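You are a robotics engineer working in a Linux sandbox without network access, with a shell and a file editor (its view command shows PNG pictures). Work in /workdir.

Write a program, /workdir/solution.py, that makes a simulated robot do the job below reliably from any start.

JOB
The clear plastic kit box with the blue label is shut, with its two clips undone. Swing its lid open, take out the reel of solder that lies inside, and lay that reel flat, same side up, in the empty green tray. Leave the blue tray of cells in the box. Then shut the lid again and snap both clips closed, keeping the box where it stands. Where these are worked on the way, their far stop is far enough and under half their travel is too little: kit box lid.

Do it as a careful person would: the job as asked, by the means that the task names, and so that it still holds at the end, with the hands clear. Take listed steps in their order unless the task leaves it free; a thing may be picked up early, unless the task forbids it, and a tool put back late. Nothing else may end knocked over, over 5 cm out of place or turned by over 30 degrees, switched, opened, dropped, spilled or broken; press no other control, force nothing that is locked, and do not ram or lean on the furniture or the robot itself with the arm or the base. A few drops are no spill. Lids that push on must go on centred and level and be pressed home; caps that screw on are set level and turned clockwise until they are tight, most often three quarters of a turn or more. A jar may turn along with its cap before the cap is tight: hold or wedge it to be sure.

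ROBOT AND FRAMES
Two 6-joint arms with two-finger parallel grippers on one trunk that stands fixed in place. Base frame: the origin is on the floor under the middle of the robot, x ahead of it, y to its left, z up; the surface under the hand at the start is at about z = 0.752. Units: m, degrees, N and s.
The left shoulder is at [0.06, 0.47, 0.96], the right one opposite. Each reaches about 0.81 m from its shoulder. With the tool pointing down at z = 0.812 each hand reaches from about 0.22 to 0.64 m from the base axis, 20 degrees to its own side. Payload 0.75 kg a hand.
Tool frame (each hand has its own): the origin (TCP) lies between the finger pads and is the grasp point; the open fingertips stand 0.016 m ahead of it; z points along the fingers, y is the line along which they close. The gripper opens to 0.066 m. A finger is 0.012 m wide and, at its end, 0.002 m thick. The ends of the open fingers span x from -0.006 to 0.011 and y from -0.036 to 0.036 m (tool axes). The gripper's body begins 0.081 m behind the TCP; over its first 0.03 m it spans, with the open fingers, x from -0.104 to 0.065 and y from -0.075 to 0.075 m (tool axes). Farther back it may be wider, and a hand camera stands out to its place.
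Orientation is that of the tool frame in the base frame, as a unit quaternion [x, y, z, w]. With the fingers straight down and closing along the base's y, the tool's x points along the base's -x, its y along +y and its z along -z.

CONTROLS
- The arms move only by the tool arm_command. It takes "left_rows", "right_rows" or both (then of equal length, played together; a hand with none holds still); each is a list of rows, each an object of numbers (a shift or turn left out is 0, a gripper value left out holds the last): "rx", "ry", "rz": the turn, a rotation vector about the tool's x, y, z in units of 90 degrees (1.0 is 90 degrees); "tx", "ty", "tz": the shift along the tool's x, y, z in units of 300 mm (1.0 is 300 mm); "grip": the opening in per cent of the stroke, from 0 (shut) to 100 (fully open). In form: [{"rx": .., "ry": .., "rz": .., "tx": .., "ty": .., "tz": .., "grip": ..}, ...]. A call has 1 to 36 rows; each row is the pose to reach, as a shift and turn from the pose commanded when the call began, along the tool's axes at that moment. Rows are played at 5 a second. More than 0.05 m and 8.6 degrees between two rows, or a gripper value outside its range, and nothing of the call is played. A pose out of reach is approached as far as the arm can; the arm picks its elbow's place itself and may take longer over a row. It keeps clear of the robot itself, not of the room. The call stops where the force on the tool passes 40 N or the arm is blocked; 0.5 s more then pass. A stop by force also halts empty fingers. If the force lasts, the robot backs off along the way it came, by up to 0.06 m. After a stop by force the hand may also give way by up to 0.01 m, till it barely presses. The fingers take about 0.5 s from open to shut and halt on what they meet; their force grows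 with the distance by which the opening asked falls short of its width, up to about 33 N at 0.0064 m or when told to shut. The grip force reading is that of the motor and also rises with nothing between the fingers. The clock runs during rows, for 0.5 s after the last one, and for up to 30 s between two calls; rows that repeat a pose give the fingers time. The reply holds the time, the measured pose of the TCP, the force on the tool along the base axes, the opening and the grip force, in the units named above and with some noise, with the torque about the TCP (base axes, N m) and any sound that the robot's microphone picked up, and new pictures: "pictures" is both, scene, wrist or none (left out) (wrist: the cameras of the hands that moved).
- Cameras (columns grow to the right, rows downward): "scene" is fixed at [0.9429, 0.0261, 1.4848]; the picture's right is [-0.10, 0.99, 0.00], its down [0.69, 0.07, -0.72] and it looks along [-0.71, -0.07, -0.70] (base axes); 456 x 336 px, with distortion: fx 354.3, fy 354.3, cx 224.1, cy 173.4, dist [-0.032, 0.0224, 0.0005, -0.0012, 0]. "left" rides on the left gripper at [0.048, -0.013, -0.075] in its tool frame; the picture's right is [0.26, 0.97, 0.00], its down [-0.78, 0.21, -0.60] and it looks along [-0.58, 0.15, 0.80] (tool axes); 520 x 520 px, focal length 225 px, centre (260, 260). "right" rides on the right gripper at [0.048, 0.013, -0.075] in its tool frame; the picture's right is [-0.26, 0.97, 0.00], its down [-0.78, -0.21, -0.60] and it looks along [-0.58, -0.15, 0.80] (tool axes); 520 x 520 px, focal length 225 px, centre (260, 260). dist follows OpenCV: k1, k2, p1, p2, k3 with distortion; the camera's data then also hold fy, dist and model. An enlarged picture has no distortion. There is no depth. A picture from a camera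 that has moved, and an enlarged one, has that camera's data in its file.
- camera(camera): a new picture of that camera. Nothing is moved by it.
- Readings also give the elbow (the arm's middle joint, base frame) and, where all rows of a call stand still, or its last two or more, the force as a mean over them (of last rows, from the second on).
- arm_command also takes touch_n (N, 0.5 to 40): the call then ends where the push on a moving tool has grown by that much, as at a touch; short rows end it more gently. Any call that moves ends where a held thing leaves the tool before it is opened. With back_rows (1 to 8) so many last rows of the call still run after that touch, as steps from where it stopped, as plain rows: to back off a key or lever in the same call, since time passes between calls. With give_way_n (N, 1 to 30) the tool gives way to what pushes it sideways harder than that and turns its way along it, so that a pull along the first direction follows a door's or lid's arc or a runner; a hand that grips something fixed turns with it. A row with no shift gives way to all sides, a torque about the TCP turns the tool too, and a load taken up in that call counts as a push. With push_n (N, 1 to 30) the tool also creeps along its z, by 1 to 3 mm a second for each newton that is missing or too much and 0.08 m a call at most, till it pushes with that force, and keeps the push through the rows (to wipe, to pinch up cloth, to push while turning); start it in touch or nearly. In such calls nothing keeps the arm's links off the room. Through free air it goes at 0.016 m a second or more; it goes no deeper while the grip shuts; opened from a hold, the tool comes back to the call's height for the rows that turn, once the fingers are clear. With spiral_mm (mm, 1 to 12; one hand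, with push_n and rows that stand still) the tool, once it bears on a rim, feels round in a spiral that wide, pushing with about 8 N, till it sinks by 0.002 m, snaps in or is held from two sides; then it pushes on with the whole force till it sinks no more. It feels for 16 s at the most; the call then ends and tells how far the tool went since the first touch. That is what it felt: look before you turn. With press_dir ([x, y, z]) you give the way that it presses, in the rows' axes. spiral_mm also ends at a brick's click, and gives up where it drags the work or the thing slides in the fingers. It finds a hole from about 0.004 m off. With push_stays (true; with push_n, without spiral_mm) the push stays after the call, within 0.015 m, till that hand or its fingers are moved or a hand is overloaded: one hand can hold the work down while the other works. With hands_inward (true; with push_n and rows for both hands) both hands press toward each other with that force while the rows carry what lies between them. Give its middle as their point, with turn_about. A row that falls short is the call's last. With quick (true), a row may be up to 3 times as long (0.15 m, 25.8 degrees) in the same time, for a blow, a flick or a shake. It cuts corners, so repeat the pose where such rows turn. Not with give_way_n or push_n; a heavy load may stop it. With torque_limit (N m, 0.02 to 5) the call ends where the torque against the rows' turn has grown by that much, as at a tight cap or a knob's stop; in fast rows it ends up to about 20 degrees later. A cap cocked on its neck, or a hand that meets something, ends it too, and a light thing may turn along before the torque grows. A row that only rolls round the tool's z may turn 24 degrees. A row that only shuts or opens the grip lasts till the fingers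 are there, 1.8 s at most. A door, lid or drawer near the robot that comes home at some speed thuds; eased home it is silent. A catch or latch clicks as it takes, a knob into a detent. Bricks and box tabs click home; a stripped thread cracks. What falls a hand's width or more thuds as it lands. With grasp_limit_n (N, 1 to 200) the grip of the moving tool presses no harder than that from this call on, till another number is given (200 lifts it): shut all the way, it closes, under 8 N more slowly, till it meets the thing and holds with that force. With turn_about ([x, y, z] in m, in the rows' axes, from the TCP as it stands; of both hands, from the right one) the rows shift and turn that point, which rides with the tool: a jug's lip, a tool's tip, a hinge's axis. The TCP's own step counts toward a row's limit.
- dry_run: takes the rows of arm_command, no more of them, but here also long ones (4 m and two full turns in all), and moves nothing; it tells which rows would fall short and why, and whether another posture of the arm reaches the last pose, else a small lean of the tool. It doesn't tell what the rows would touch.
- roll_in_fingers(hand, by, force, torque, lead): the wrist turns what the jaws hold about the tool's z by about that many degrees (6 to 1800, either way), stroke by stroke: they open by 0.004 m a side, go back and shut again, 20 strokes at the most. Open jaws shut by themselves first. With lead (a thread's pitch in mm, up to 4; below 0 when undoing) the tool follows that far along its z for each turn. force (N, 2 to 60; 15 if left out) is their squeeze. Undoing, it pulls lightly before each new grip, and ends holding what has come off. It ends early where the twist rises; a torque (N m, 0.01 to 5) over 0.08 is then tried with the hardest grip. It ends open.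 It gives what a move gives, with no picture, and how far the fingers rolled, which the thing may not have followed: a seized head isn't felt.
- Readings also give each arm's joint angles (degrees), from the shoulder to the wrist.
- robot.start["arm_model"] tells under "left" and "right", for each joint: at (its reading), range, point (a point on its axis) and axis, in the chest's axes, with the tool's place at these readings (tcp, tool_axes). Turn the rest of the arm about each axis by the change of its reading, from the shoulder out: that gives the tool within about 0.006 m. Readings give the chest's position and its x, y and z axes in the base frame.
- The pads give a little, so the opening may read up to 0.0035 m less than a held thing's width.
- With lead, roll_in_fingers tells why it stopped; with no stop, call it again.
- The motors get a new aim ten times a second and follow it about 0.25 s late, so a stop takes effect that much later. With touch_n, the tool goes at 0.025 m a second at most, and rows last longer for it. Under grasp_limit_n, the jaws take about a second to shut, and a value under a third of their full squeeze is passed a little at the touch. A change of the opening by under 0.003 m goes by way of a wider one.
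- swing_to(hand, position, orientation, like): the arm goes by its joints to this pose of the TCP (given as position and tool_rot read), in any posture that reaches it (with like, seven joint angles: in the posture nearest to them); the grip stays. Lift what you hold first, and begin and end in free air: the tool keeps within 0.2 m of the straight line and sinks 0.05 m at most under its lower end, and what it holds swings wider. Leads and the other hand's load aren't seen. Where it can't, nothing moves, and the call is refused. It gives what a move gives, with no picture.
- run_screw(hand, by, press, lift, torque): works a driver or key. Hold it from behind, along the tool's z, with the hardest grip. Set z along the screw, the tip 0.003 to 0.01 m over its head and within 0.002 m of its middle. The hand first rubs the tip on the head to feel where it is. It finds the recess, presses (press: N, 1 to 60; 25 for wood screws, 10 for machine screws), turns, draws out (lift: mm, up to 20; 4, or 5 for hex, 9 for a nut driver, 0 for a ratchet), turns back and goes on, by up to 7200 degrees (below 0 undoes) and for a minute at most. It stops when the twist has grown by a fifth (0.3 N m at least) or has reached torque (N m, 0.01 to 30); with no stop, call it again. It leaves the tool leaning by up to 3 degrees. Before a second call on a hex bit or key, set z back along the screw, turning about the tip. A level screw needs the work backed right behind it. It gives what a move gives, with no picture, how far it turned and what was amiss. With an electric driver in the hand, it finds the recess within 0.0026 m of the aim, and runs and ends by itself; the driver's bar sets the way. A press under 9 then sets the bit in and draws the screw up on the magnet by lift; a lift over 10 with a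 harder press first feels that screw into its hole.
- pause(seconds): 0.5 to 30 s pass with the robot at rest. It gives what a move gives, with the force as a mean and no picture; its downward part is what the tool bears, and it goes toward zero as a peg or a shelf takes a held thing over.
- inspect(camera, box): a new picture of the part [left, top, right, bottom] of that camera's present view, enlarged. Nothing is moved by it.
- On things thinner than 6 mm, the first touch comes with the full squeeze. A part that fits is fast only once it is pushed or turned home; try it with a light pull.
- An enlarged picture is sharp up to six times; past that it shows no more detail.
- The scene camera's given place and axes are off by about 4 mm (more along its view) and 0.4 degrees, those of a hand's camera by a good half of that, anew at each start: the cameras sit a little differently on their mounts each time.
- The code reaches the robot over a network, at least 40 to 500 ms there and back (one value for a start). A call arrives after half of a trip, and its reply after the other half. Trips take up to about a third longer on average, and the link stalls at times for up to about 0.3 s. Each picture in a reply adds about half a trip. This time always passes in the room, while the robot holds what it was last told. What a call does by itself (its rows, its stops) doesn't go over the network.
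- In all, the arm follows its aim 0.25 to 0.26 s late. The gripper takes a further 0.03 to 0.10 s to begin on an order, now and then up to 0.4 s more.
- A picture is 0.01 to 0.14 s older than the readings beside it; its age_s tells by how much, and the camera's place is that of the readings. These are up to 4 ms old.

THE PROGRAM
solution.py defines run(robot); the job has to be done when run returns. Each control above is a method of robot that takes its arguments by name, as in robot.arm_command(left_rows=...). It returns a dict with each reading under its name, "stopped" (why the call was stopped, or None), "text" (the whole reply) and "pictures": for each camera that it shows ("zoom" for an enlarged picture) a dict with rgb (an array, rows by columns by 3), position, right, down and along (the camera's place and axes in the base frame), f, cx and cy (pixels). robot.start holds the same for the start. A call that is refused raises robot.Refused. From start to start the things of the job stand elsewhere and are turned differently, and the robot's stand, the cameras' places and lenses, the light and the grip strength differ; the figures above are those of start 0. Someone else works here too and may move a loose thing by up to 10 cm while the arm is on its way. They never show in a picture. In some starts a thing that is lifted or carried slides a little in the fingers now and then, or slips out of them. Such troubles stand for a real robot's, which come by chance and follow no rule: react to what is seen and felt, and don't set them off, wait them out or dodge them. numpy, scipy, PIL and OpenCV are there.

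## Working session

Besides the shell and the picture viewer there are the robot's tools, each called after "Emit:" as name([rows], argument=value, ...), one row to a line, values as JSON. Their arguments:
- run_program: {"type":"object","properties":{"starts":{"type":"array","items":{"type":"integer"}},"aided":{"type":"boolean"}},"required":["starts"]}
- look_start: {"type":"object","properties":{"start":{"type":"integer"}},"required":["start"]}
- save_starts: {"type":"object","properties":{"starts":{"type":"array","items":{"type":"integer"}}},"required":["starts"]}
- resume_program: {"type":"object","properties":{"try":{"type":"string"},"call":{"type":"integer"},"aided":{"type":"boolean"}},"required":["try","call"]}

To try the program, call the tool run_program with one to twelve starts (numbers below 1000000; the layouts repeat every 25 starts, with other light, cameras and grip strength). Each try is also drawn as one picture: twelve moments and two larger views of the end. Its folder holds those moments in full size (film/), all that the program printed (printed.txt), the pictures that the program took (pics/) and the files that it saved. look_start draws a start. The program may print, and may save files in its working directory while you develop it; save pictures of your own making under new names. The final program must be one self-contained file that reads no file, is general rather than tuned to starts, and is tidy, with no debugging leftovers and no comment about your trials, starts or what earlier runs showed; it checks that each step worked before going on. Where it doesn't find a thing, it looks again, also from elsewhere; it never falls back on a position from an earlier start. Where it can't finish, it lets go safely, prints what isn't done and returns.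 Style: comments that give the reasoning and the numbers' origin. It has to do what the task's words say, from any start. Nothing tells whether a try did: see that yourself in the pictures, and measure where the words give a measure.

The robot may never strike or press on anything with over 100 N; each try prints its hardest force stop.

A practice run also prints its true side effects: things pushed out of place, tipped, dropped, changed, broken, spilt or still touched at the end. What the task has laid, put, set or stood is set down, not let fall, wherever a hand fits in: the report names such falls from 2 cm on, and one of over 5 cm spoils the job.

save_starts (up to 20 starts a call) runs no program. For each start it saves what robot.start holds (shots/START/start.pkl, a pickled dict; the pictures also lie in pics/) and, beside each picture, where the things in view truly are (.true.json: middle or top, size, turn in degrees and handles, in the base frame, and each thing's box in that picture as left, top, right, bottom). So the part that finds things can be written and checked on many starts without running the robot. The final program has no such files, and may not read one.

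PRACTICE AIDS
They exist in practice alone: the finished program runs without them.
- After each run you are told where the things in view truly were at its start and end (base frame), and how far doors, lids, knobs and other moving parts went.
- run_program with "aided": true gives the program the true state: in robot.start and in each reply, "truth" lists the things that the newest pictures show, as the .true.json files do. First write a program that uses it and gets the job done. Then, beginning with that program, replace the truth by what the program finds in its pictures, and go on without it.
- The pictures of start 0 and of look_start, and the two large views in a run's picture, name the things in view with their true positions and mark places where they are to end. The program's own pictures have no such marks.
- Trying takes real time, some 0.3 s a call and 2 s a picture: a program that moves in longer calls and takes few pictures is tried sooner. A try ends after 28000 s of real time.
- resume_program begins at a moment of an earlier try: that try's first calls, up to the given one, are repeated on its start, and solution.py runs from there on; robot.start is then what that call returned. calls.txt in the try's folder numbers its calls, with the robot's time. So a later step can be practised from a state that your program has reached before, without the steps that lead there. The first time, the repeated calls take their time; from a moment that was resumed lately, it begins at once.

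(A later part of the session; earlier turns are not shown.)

Emit:
run_program(starts=[39,40,41,42,43], aided=false)

```text
start 39: the program ran to its end; ended at 178 s after 104 calls; force stops 0; side effects: none; picture: runs/036_start39/film.png
truly, at the start (base frame, m): kit box lid middle [0.324, -0.092, 0.791], turned to -0.0 degrees (shut 0.0, open 186.0); reel of solder middle [0.36, -0.1, 0.766], turned -90.0 degrees; parts tray top [0.586, -0.057, 0.754], turned -85.0 degrees; right kit box clip middle [0.372, -0.183, 0.787], turned to 80.0 degrees (shut 0.0, open 80.0); left kit box clip middle [0.278, -0.183, 0.786], turned to 80.0 degrees (shut 0.0, open 80.0); yellow wire reel middle [0.33, 0.05, 0.763], turned -90.0 degrees; fresh alkaline cell middle [0.275, -0.058, 0.761], turned 0.0 degrees; fresh alkaline cell middle [0.275, -0.075, 0.761], turned 0.0 degrees; fresh alkaline cell middle [0.275, -0.092, 0.761], turned 0.0 degrees; clear kit box middle [0.325, -0.091, 0.769], turned 0.0 degrees; fresh alkaline cell middle [0.275, -0.109, 0.761], turned 0.0 degrees; tray of fresh cells middle [0.275, -0.1, 0.76], turned 0.0 degrees; fresh alkaline cell middle [0.275, -0.126, 0.761], turned 0.0 degrees; fresh alkaline cell middle [0.275, -0.143, 0.761], turned 0.0 degrees; sealed character display pack middle [0.429, -0.464, 0.761], turned 0.0 degrees; sealed controller board pack middle [0.486, -0.359, 0.76], turned 0.0 degrees
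truly, at the end (base frame, m): kit box lid middle [0.325, -0.091, 0.791], turned to -0.0 degrees (shut 0.0, open 186.0); reel of solder middle [0.587, -0.06, 0.767], turned -60.0 degrees; parts tray top [0.586, -0.057, 0.754], turned -85.0 degrees; right kit box clip middle [0.372, -0.175, 0.781], turned to 0.0 degrees (shut 0.0, open 80.0); left kit box clip middle [0.278, -0.175, 0.779], turned to 0.0 degrees (shut 0.0, open 80.0); yellow wire reel middle [0.33, 0.05, 0.763], turned -90.0 degrees; sealed controller board pack middle [0.486, -0.359, 0.76], turned 0.0 degrees; fresh alkaline cell middle [0.275, -0.142, 0.761], turned 0.0 degrees; fresh alkaline cell middle [0.275, -0.125, 0.761], turned 0.0 degrees; sealed character display pack middle [0.429, -0.464, 0.761], turned 0.0 degrees; fresh alkaline cell middle [0.275, -0.057, 0.761], turned 0.0 degrees; ultrasonic sensor middle [0.496, -0.409, 0.759], turned -103.0 degrees; fresh alkaline cell middle [0.275, -0.108, 0.761], turned 0.0 degrees; fresh alkaline cell middle [0.275, -0.074, 0.761], turned 0.0 degrees; clear kit box middle [0.325, -0.091, 0.769], turned 0.0 degrees; sealed diode pack middle [0.503, -0.449, 0.758], turned 0.0 degrees
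truly, parts that move: kit box lid turns from 0 (shut) to 186 (open) degrees: -0 at the start, -0 to 181.5 on the way, -0 at the end; right kit box clip turns from 0 (shut) to 80 (open) degrees: 80 at the start, 0 to 80 on the way, 0 at the end; left kit box clip turns from 0 (shut) to 80 (open) degrees: 80 at the start, 0 to 80 on the way, 0 at the end; ctrl key slides from 0 (shut) to 4 (open) mm: -0 at the start, -0 to -0 on the way, -0 at the end; fn key slides from 0 (shut) to 4 (open) mm: -0 at the start, -0 to -0 on the way, -0 at the end; shift key slides from 0 (shut) to 4 (open) mm: -0 at the start, -0 to -0 on the way, -0 at the end; alt key slides from 0 (shut) to 4 (open) mm: -0 at the start, -0 to -0 on the way, -0 at the end; caps key slides from 0 (shut) to 4 (open) mm: -0 at the start, -0 to -0 on the way, -0 at the end

start 40: the program ran to its end; ended at 157 s after 106 calls; force stops 0; side effects: none; picture: runs/036_start40/film.png
truly, at the start (base frame, m): kit box lid middle [0.374, -0.042, 0.791], turned to -0.0 degrees (shut 0.0, open 186.0); reel of solder middle [0.41, -0.05, 0.766], turned -90.0 degrees; parts tray top [0.562, -0.04, 0.754], turned 157.0 degrees; left kit box clip middle [0.328, -0.133, 0.786], turned to 80.0 degrees (shut 0.0, open 80.0); yellow wire reel middle [0.38, 0.1, 0.763], turned -90.0 degrees; fresh alkaline cell middle [0.325, -0.008, 0.761], turned 0.0 degrees; fresh alkaline cell middle [0.325, -0.025, 0.761], turned 0.0 degrees; fresh alkaline cell middle [0.325, -0.093, 0.761], turned 0.0 degrees; clear kit box middle [0.375, -0.041, 0.769], turned 0.0 degrees; fresh alkaline cell middle [0.325, -0.042, 0.761], turned 0.0 degrees; fresh alkaline cell middle [0.325, -0.076, 0.761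], turned 0.0 degrees; fresh alkaline cell middle [0.325, -0.059, 0.761], turned 0.0 degrees; tray of fresh cells middle [0.325, -0.05, 0.76], turned 0.0 degrees; sealed controller board pack middle [0.536, -0.309, 0.76], turned 0.0 degrees; sealed character display pack middle [0.479, -0.414, 0.761], turned 0.0 degrees; ultrasonic sensor middle [0.546, -0.359, 0.759], turned -103.0 degrees
truly, at the end (base frame, m): kit box lid middle [0.375, -0.042, 0.791], turned to -0.0 degrees (shut 0.0, open 186.0); reel of solder middle [0.567, -0.044, 0.767], turned -70.0 degrees; parts tray top [0.562, -0.04, 0.754], turned 157.0 degrees; right kit box clip middle [0.422, -0.126, 0.781], turned to -0.0 degrees (shut 0.0, open 80.0); left kit box clip middle [0.328, -0.126, 0.779], turned to 0.0 degrees (shut 0.0, open 80.0); yellow wire reel middle [0.38, 0.1, 0.763], turned -90.0 degrees; sealed controller board pack middle [0.536, -0.309, 0.76], turned 0.0 degrees; fresh alkaline cell middle [0.325, -0.093, 0.761], turned 0.0 degrees; sealed character display pack middle [0.479, -0.414, 0.761], turned 0.0 degrees; fresh alkaline cell middle [0.325, -0.076, 0.761], turned 0.0 degrees; fresh alkaline cell middle [0.325, -0.008, 0.761], turned 0.0 degrees; ultrasonic sensor middle [0.546, -0.359, 0.759], turned -103.0 degrees; fresh alkaline cell middle [0.325, -0.059, 0.761], turned 0.0 degrees; fresh alkaline cell middle [0.325, -0.025, 0.761], turned 0.0 degrees; sealed diode pack middle [0.553, -0.399, 0.758], turned 0.0 degrees; clear kit box middle [0.375, -0.042, 0.769], turned 0.0 degrees
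truly, parts that move: kit box lid turns from 0 (shut) to 186 (open) degrees: -0 at the start, -0 to 181.5 on the way, -0 at the end; left kit box clip turns from 0 (shut) to 80 (open) degrees: 80 at the start, 0 to 80 on the way, 0 at the end; right kit box clip turns from 0 (shut) to 80 (open) degrees: 80 at the start, -0 to 80 on the way, -0 at the end; ctrl key slides from 0 (shut) to 4 (open) mm: -0 at the start, -0 to -0 on the way, -0 at the end; fn key slides from 0 (shut) to 4 (open) mm: -0 at the start, -0 to -0 on the way, -0 at the end; shift key slides from 0 (shut) to 4 (open) mm: -0 at the start, -0 to -0 on the way, -0 at the end

start 41: the program ran to its end; ended at 150 s after 106 calls; force stops 0; side effects: none; picture: runs/036_start41/film.png
truly, at the start (base frame, m): kit box lid middle [0.324, 0.008, 0.791], turned to -0.0 degrees (shut 0.0, open 186.0); reel of solder middle [0.36, 0.0, 0.766], turned -90.0 degrees; parts tray top [0.568, 0.045, 0.754], turned -17.0 degrees; left kit box clip middle [0.278, -0.083, 0.786], turned to 80.0 degrees (shut 0.0, open 80.0); yellow wire reel middle [0.33, 0.15, 0.763], turned -90.0 degrees; clear kit box middle [0.325, 0.009, 0.769], turned 0.0 degrees; fresh alkaline cell middle [0.275, 0.042, 0.761], turned 0.0 degrees; fresh alkaline cell middle [0.275, 0.025, 0.761], turned 0.0 degrees; fresh alkaline cell middle [0.275, 0.008, 0.761], turned 0.0 degrees; fresh alkaline cell middle [0.275, -0.009, 0.761], turned 0.0 degrees; tray of fresh cells middle [0.275, 0.0, 0.76], turned 0.0 degrees; fresh alkaline cell middle [0.275, -0.026, 0.761], turned 0.0 degrees; sealed controller board pack middle [0.486, -0.259, 0.76], turned 0.0 degrees; fresh alkaline cell middle [0.275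, -0.043, 0.761], turned 0.0 degrees; ultrasonic sensor middle [0.496, -0.309, 0.759], turned -103.0 degrees; sealed character display pack middle [0.429, -0.364, 0.761], turned 0.0 degrees
truly, at the end (base frame, m): kit box lid middle [0.325, 0.008, 0.791], turned to -0.0 degrees (shut 0.0, open 186.0); reel of solder middle [0.568, 0.043, 0.767], turned -45.0 degrees; parts tray top [0.568, 0.045, 0.754], turned -17.0 degrees; right kit box clip middle [0.372, -0.076, 0.781], turned to 0.1 degrees (shut 0.0, open 80.0); left kit box clip middle [0.278, -0.076, 0.779], turned to -0.0 degrees (shut 0.0, open 80.0); yellow wire reel middle [0.33, 0.15, 0.763], turned -90.0 degrees; sealed controller board pack middle [0.486, -0.259, 0.76], turned 0.0 degrees; fresh alkaline cell middle [0.275, -0.043, 0.761], turned 0.0 degrees; sealed character display pack middle [0.429, -0.364, 0.761], turned 0.0 degrees; fresh alkaline cell middle [0.275, -0.026, 0.761], turned 0.0 degrees; fresh alkaline cell middle [0.275, 0.042, 0.761], turned 0.0 degrees; ultrasonic sensor middle [0.496, -0.309, 0.759], turned -103.0 degrees; fresh alkaline cell middle [0.275, -0.009, 0.761], turned 0.0 degrees; fresh alkaline cell middle [0.275, 0.025, 0.761], turned 0.0 degrees; clear kit box middle [0.325, 0.008, 0.769], turned 0.0 degrees; sealed diode pack middle [0.503, -0.349, 0.758], turned 0.0 degrees
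truly, parts that move: kit box lid turns from 0 (shut) to 186 (open) degrees: -0 at the start, -0 to 181.5 on the way, -0 at the end; left kit box clip turns from 0 (shut) to 80 (open) degrees: 80 at the start, -0 to 80 on the way, -0 at the end; right kit box clip turns from 0 (shut) to 80 (open) degrees: 80 at the start, 0.1 to 80 on the way, 0.1 at the end; ctrl key slides from 0 (shut) to 4 (open) mm: -0 at the start, -0 to -0 on the way, -0 at the end; fn key slides from 0 (shut) to 4 (open) mm: -0 at the start, -0 to -0 on the way, -0 at the end; shift key slides from 0 (shut) to 4 (open) mm: -0 at the start, -0 to -0 on the way, -0 at the end; caps key slides from 0 (shut) to 4 (open) mm: -0 at the start, -0 to -0 on the way, -0 at the end; alt key slides from 0 (shut) to 4 (open) mm: -0 at the start, -0 to -0 on the way, -0 at the end

start 42: the program ran to its end; ended at 153 s after 106 calls; force stops 0; side effects: none; picture: runs/036_start42/film.png
truly, at the start (base frame, m): kit box lid middle [0.324, 0.108, 0.791], turned to -0.0 degrees (shut 0.0, open 186.0); reel of solder middle [0.36, 0.1, 0.766], turned -90.0 degrees; parts tray top [0.616, 0.161, 0.754], turned -26.0 degrees; fresh alkaline cell middle [0.275, 0.057, 0.761], turned 0.0 degrees; fresh alkaline cell middle [0.275, 0.074, 0.761], turned 0.0 degrees; fresh alkaline cell middle [0.275, 0.091, 0.761], turned 0.0 degrees; yellow wire reel middle [0.33, 0.25, 0.763], turned -90.0 degrees; fresh alkaline cell middle [0.275, 0.142, 0.761], turned 0.0 degrees; fresh alkaline cell middle [0.275, 0.125, 0.761], turned 0.0 degrees; fresh alkaline cell middle [0.275, 0.108, 0.761], turned 0.0 degrees; tray of fresh cells middle [0.275, 0.1, 0.76], turned 0.0 degrees;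 clear kit box middle [0.325, 0.109, 0.769], turned 0.0 degrees; sealed controller board pack middle [0.486, -0.159, 0.76], turned 0.0 degrees; sealed character display pack middle [0.429, -0.264, 0.761], turned 0.0 degrees; ultrasonic sensor middle [0.496, -0.209, 0.759], turned -103.0 degrees; sealed diode pack middle [0.503, -0.249, 0.758], turned 0.0 degrees
truly, at the end (base frame, m): kit box lid middle [0.325, 0.107, 0.791], turned to -0.0 degrees (shut 0.0, open 186.0); reel of solder middle [0.618, 0.161, 0.767], turned -70.0 degrees; parts tray top [0.616, 0.161, 0.754], turned -26.0 degrees; right kit box clip middle [0.372, 0.023, 0.781], turned to 0.1 degrees (shut 0.0, open 80.0); left kit box clip middle [0.278, 0.023, 0.779], turned to -0.0 degrees (shut 0.0, open 80.0); yellow wire reel middle [0.33, 0.25, 0.763], turned -90.0 degrees; sealed controller board pack middle [0.486, -0.159, 0.76], turned 0.0 degrees; fresh alkaline cell middle [0.275, 0.057, 0.761], turned 0.0 degrees; sealed character display pack middle [0.429, -0.264, 0.761], turned 0.0 degrees; fresh alkaline cell middle [0.275, 0.074, 0.761], turned 0.0 degrees; fresh alkaline cell middle [0.275, 0.142, 0.761], turned 0.0 degrees; ultrasonic sensor middle [0.496, -0.209, 0.759], turned -103.0 degrees; fresh alkaline cell middle [0.275, 0.091, 0.761], turned 0.0 degrees; fresh alkaline cell middle [0.275, 0.125, 0.761], turned 0.0 degrees; sealed diode pack middle [0.503, -0.249, 0.758], turned 0.0 degrees; clear kit box middle [0.325, 0.107, 0.769], turned 0.0 degrees
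truly, parts that move: kit box lid turns from 0 (shut) to 186 (open) degrees: -0 at the start, -0 to 181.5 on the way, -0 at the end; right kit box clip turns from 0 (shut) to 80 (open) degrees: 80 at the start, 0.1 to 80 on the way, 0.1 at the end; left kit box clip turns from 0 (shut) to 80 (open) degrees: 80 at the start, -0 to 80 on the way, -0 at the end; ctrl key slides from 0 (shut) to 4 (open) mm: -0 at the start, -0 to -0 on the way, -0 at the end; shift key slides from 0 (shut) to 4 (open) mm: -0 at the start, -0 to -0 on the way, -0 at the end; fn key slides from 0 (shut) to 4 (open) mm: -0 at the start, -0 to -0 on the way, -0 at the end; caps key slides from 0 (shut) to 4 (open) mm: -0 at the start, -0 to -0 on the way, -0 at the end; tab key slides from 0 (shut) to 4 (open) mm: -0 at the start, -0 to -0 on the way, -0 at the end

start 43: the program ran to its end; ended at 192 s after 108 calls; force stops 0; side effects: none; picture: runs/036_start43/film.png
truly, at the start (base frame, m): kit box lid middle [0.324, 0.008, 0.791], turned to -0.0 degrees (shut 0.0, open 186.0); reel of solder middle [0.36, 0.0, 0.766], turned -90.0 degrees; parts tray top [0.601, 0.013, 0.754], turned -73.0 degrees; right kit box clip middle [0.372, -0.083, 0.787], turned to 80.0 degrees (shut 0.0, open 80.0); left kit box clip middle [0.278, -0.083, 0.786], turned to 80.0 degrees (shut 0.0, open 80.0); yellow wire reel middle [0.33, 0.15, 0.763], turned -90.0 degrees; clear kit box middle [0.325, 0.008, 0.769], turned 0.0 degrees; fresh alkaline cell middle [0.275, 0.042, 0.761], turned 0.0 degrees; fresh alkaline cell middle [0.275, 0.025, 0.761], turned 0.0 degrees; fresh alkaline cell middle [0.275, 0.008, 0.761], turned 0.0 degrees; fresh alkaline cell middle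 [0.275, -0.009, 0.761], turned 0.0 degrees; tray of fresh cells middle [0.275, 0.0, 0.76], turned 0.0 degrees; fresh alkaline cell middle [0.275, -0.026, 0.761], turned 0.0 degrees; fresh alkaline cell middle [0.275, -0.043, 0.761], turned 0.0 degrees; sealed controller board pack middle [0.486, -0.259, 0.76], turned 0.0 degrees; sealed character display pack middle [0.429, -0.365, 0.761], turned 0.0 degrees
truly, at the end (base frame, m): kit box lid middle [0.325, 0.008, 0.791], turned to -0.0 degrees (shut 0.0, open 186.0); reel of solder middle [0.605, 0.012, 0.767], turned -110.0 degrees; parts tray top [0.601, 0.013, 0.754], turned -73.0 degrees; right kit box clip middle [0.373, -0.076, 0.781], turned to -0.0 degrees (shut 0.0, open 80.0); left kit box clip middle [0.279, -0.077, 0.779], turned to 0.0 degrees (shut 0.0, open 80.0); yellow wire reel middle [0.33, 0.15, 0.763], turned -90.0 degrees; sealed controller board pack middle [0.486, -0.259, 0.76], turned 0.0 degrees; fresh alkaline cell middle [0.275, -0.043, 0.761], turned 0.0 degrees; sealed character display pack middle [0.429, -0.365, 0.761], turned 0.0 degrees; fresh alkaline cell middle [0.275, -0.026, 0.761], turned 0.0 degrees; fresh alkaline cell middle [0.275, 0.042, 0.761], turned 0.0 degrees; ultrasonic sensor middle [0.496, -0.309, 0.759], turned -103.0 degrees; fresh alkaline cell middle [0.275, -0.009, 0.761], turned 0.0 degrees; fresh alkaline cell middle [0.275, 0.025, 0.761], turned 0.0 degrees; sealed diode pack middle [0.503, -0.349, 0.758], turned 0.0 degrees; clear kit box middle [0.325, 0.008, 0.769], turned 0.0 degrees
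truly, parts that move: kit box lid turns from 0 (shut) to 186 (open) degrees: -0 at the start, -0 to 181.5 on the way, -0 at the end; right kit box clip turns from 0 (shut) to 80 (open) degrees: 80 at the start, -0 to 80 on the way, -0 at the end; left kit box clip turns from 0 (shut) to 80 (open) degrees: 80 at the start, 0 to 80 on the way, 0 at the end; ctrl key slides from 0 (shut) to 4 (open) mm: -0 at the start, -0 to -0 on the way, -0 at the end; fn key slides from 0 (shut) to 4 (open) mm: -0 at the start, -0 to -0 on the way, -0 at the end; shift key slides from 0 (shut) to 4 (open) mm: -0 at the start, -0 to -0 on the way, -0 at the end; caps key slides from 0 (shut) to 4 (open) mm: -0 at the start, -0 to -0 on the way, -0 at the end; alt key slides from 0 (shut) to 4 (open) mm: -0 at the start, -0 to -0 on the way, -0 at the end
```

View /workdir/runs/036_start43/film.png

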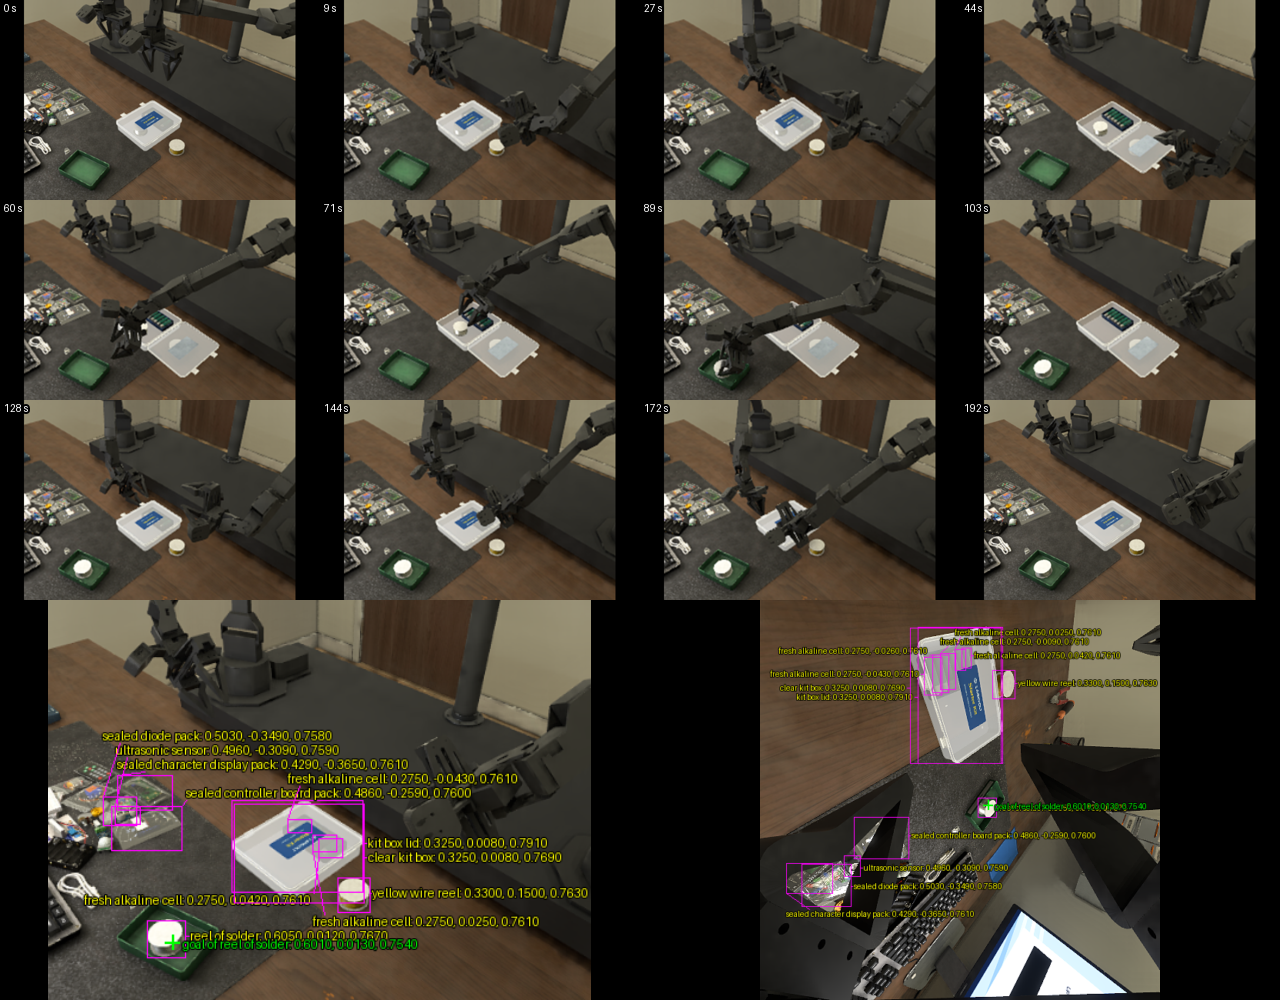

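```bash
cd /workdir; for d in runs/036*; do echo $d; cat $d/printed.txt; grep -i -E "thud|click|stop" $d/calls.txt | cut -c1-160 | head; done; head -5 runs/036_start43/calls.txt | cut -c1-200
```

```text
runs/036_start39
runs/036_start40
runs/036_start41
runs/036_start42
runs/036_start43
1 0.3 s camera
2 0.8 s inspect
3 4.6 s arm_command
4 5.0 s camera
5 8.8 s arm_command
```

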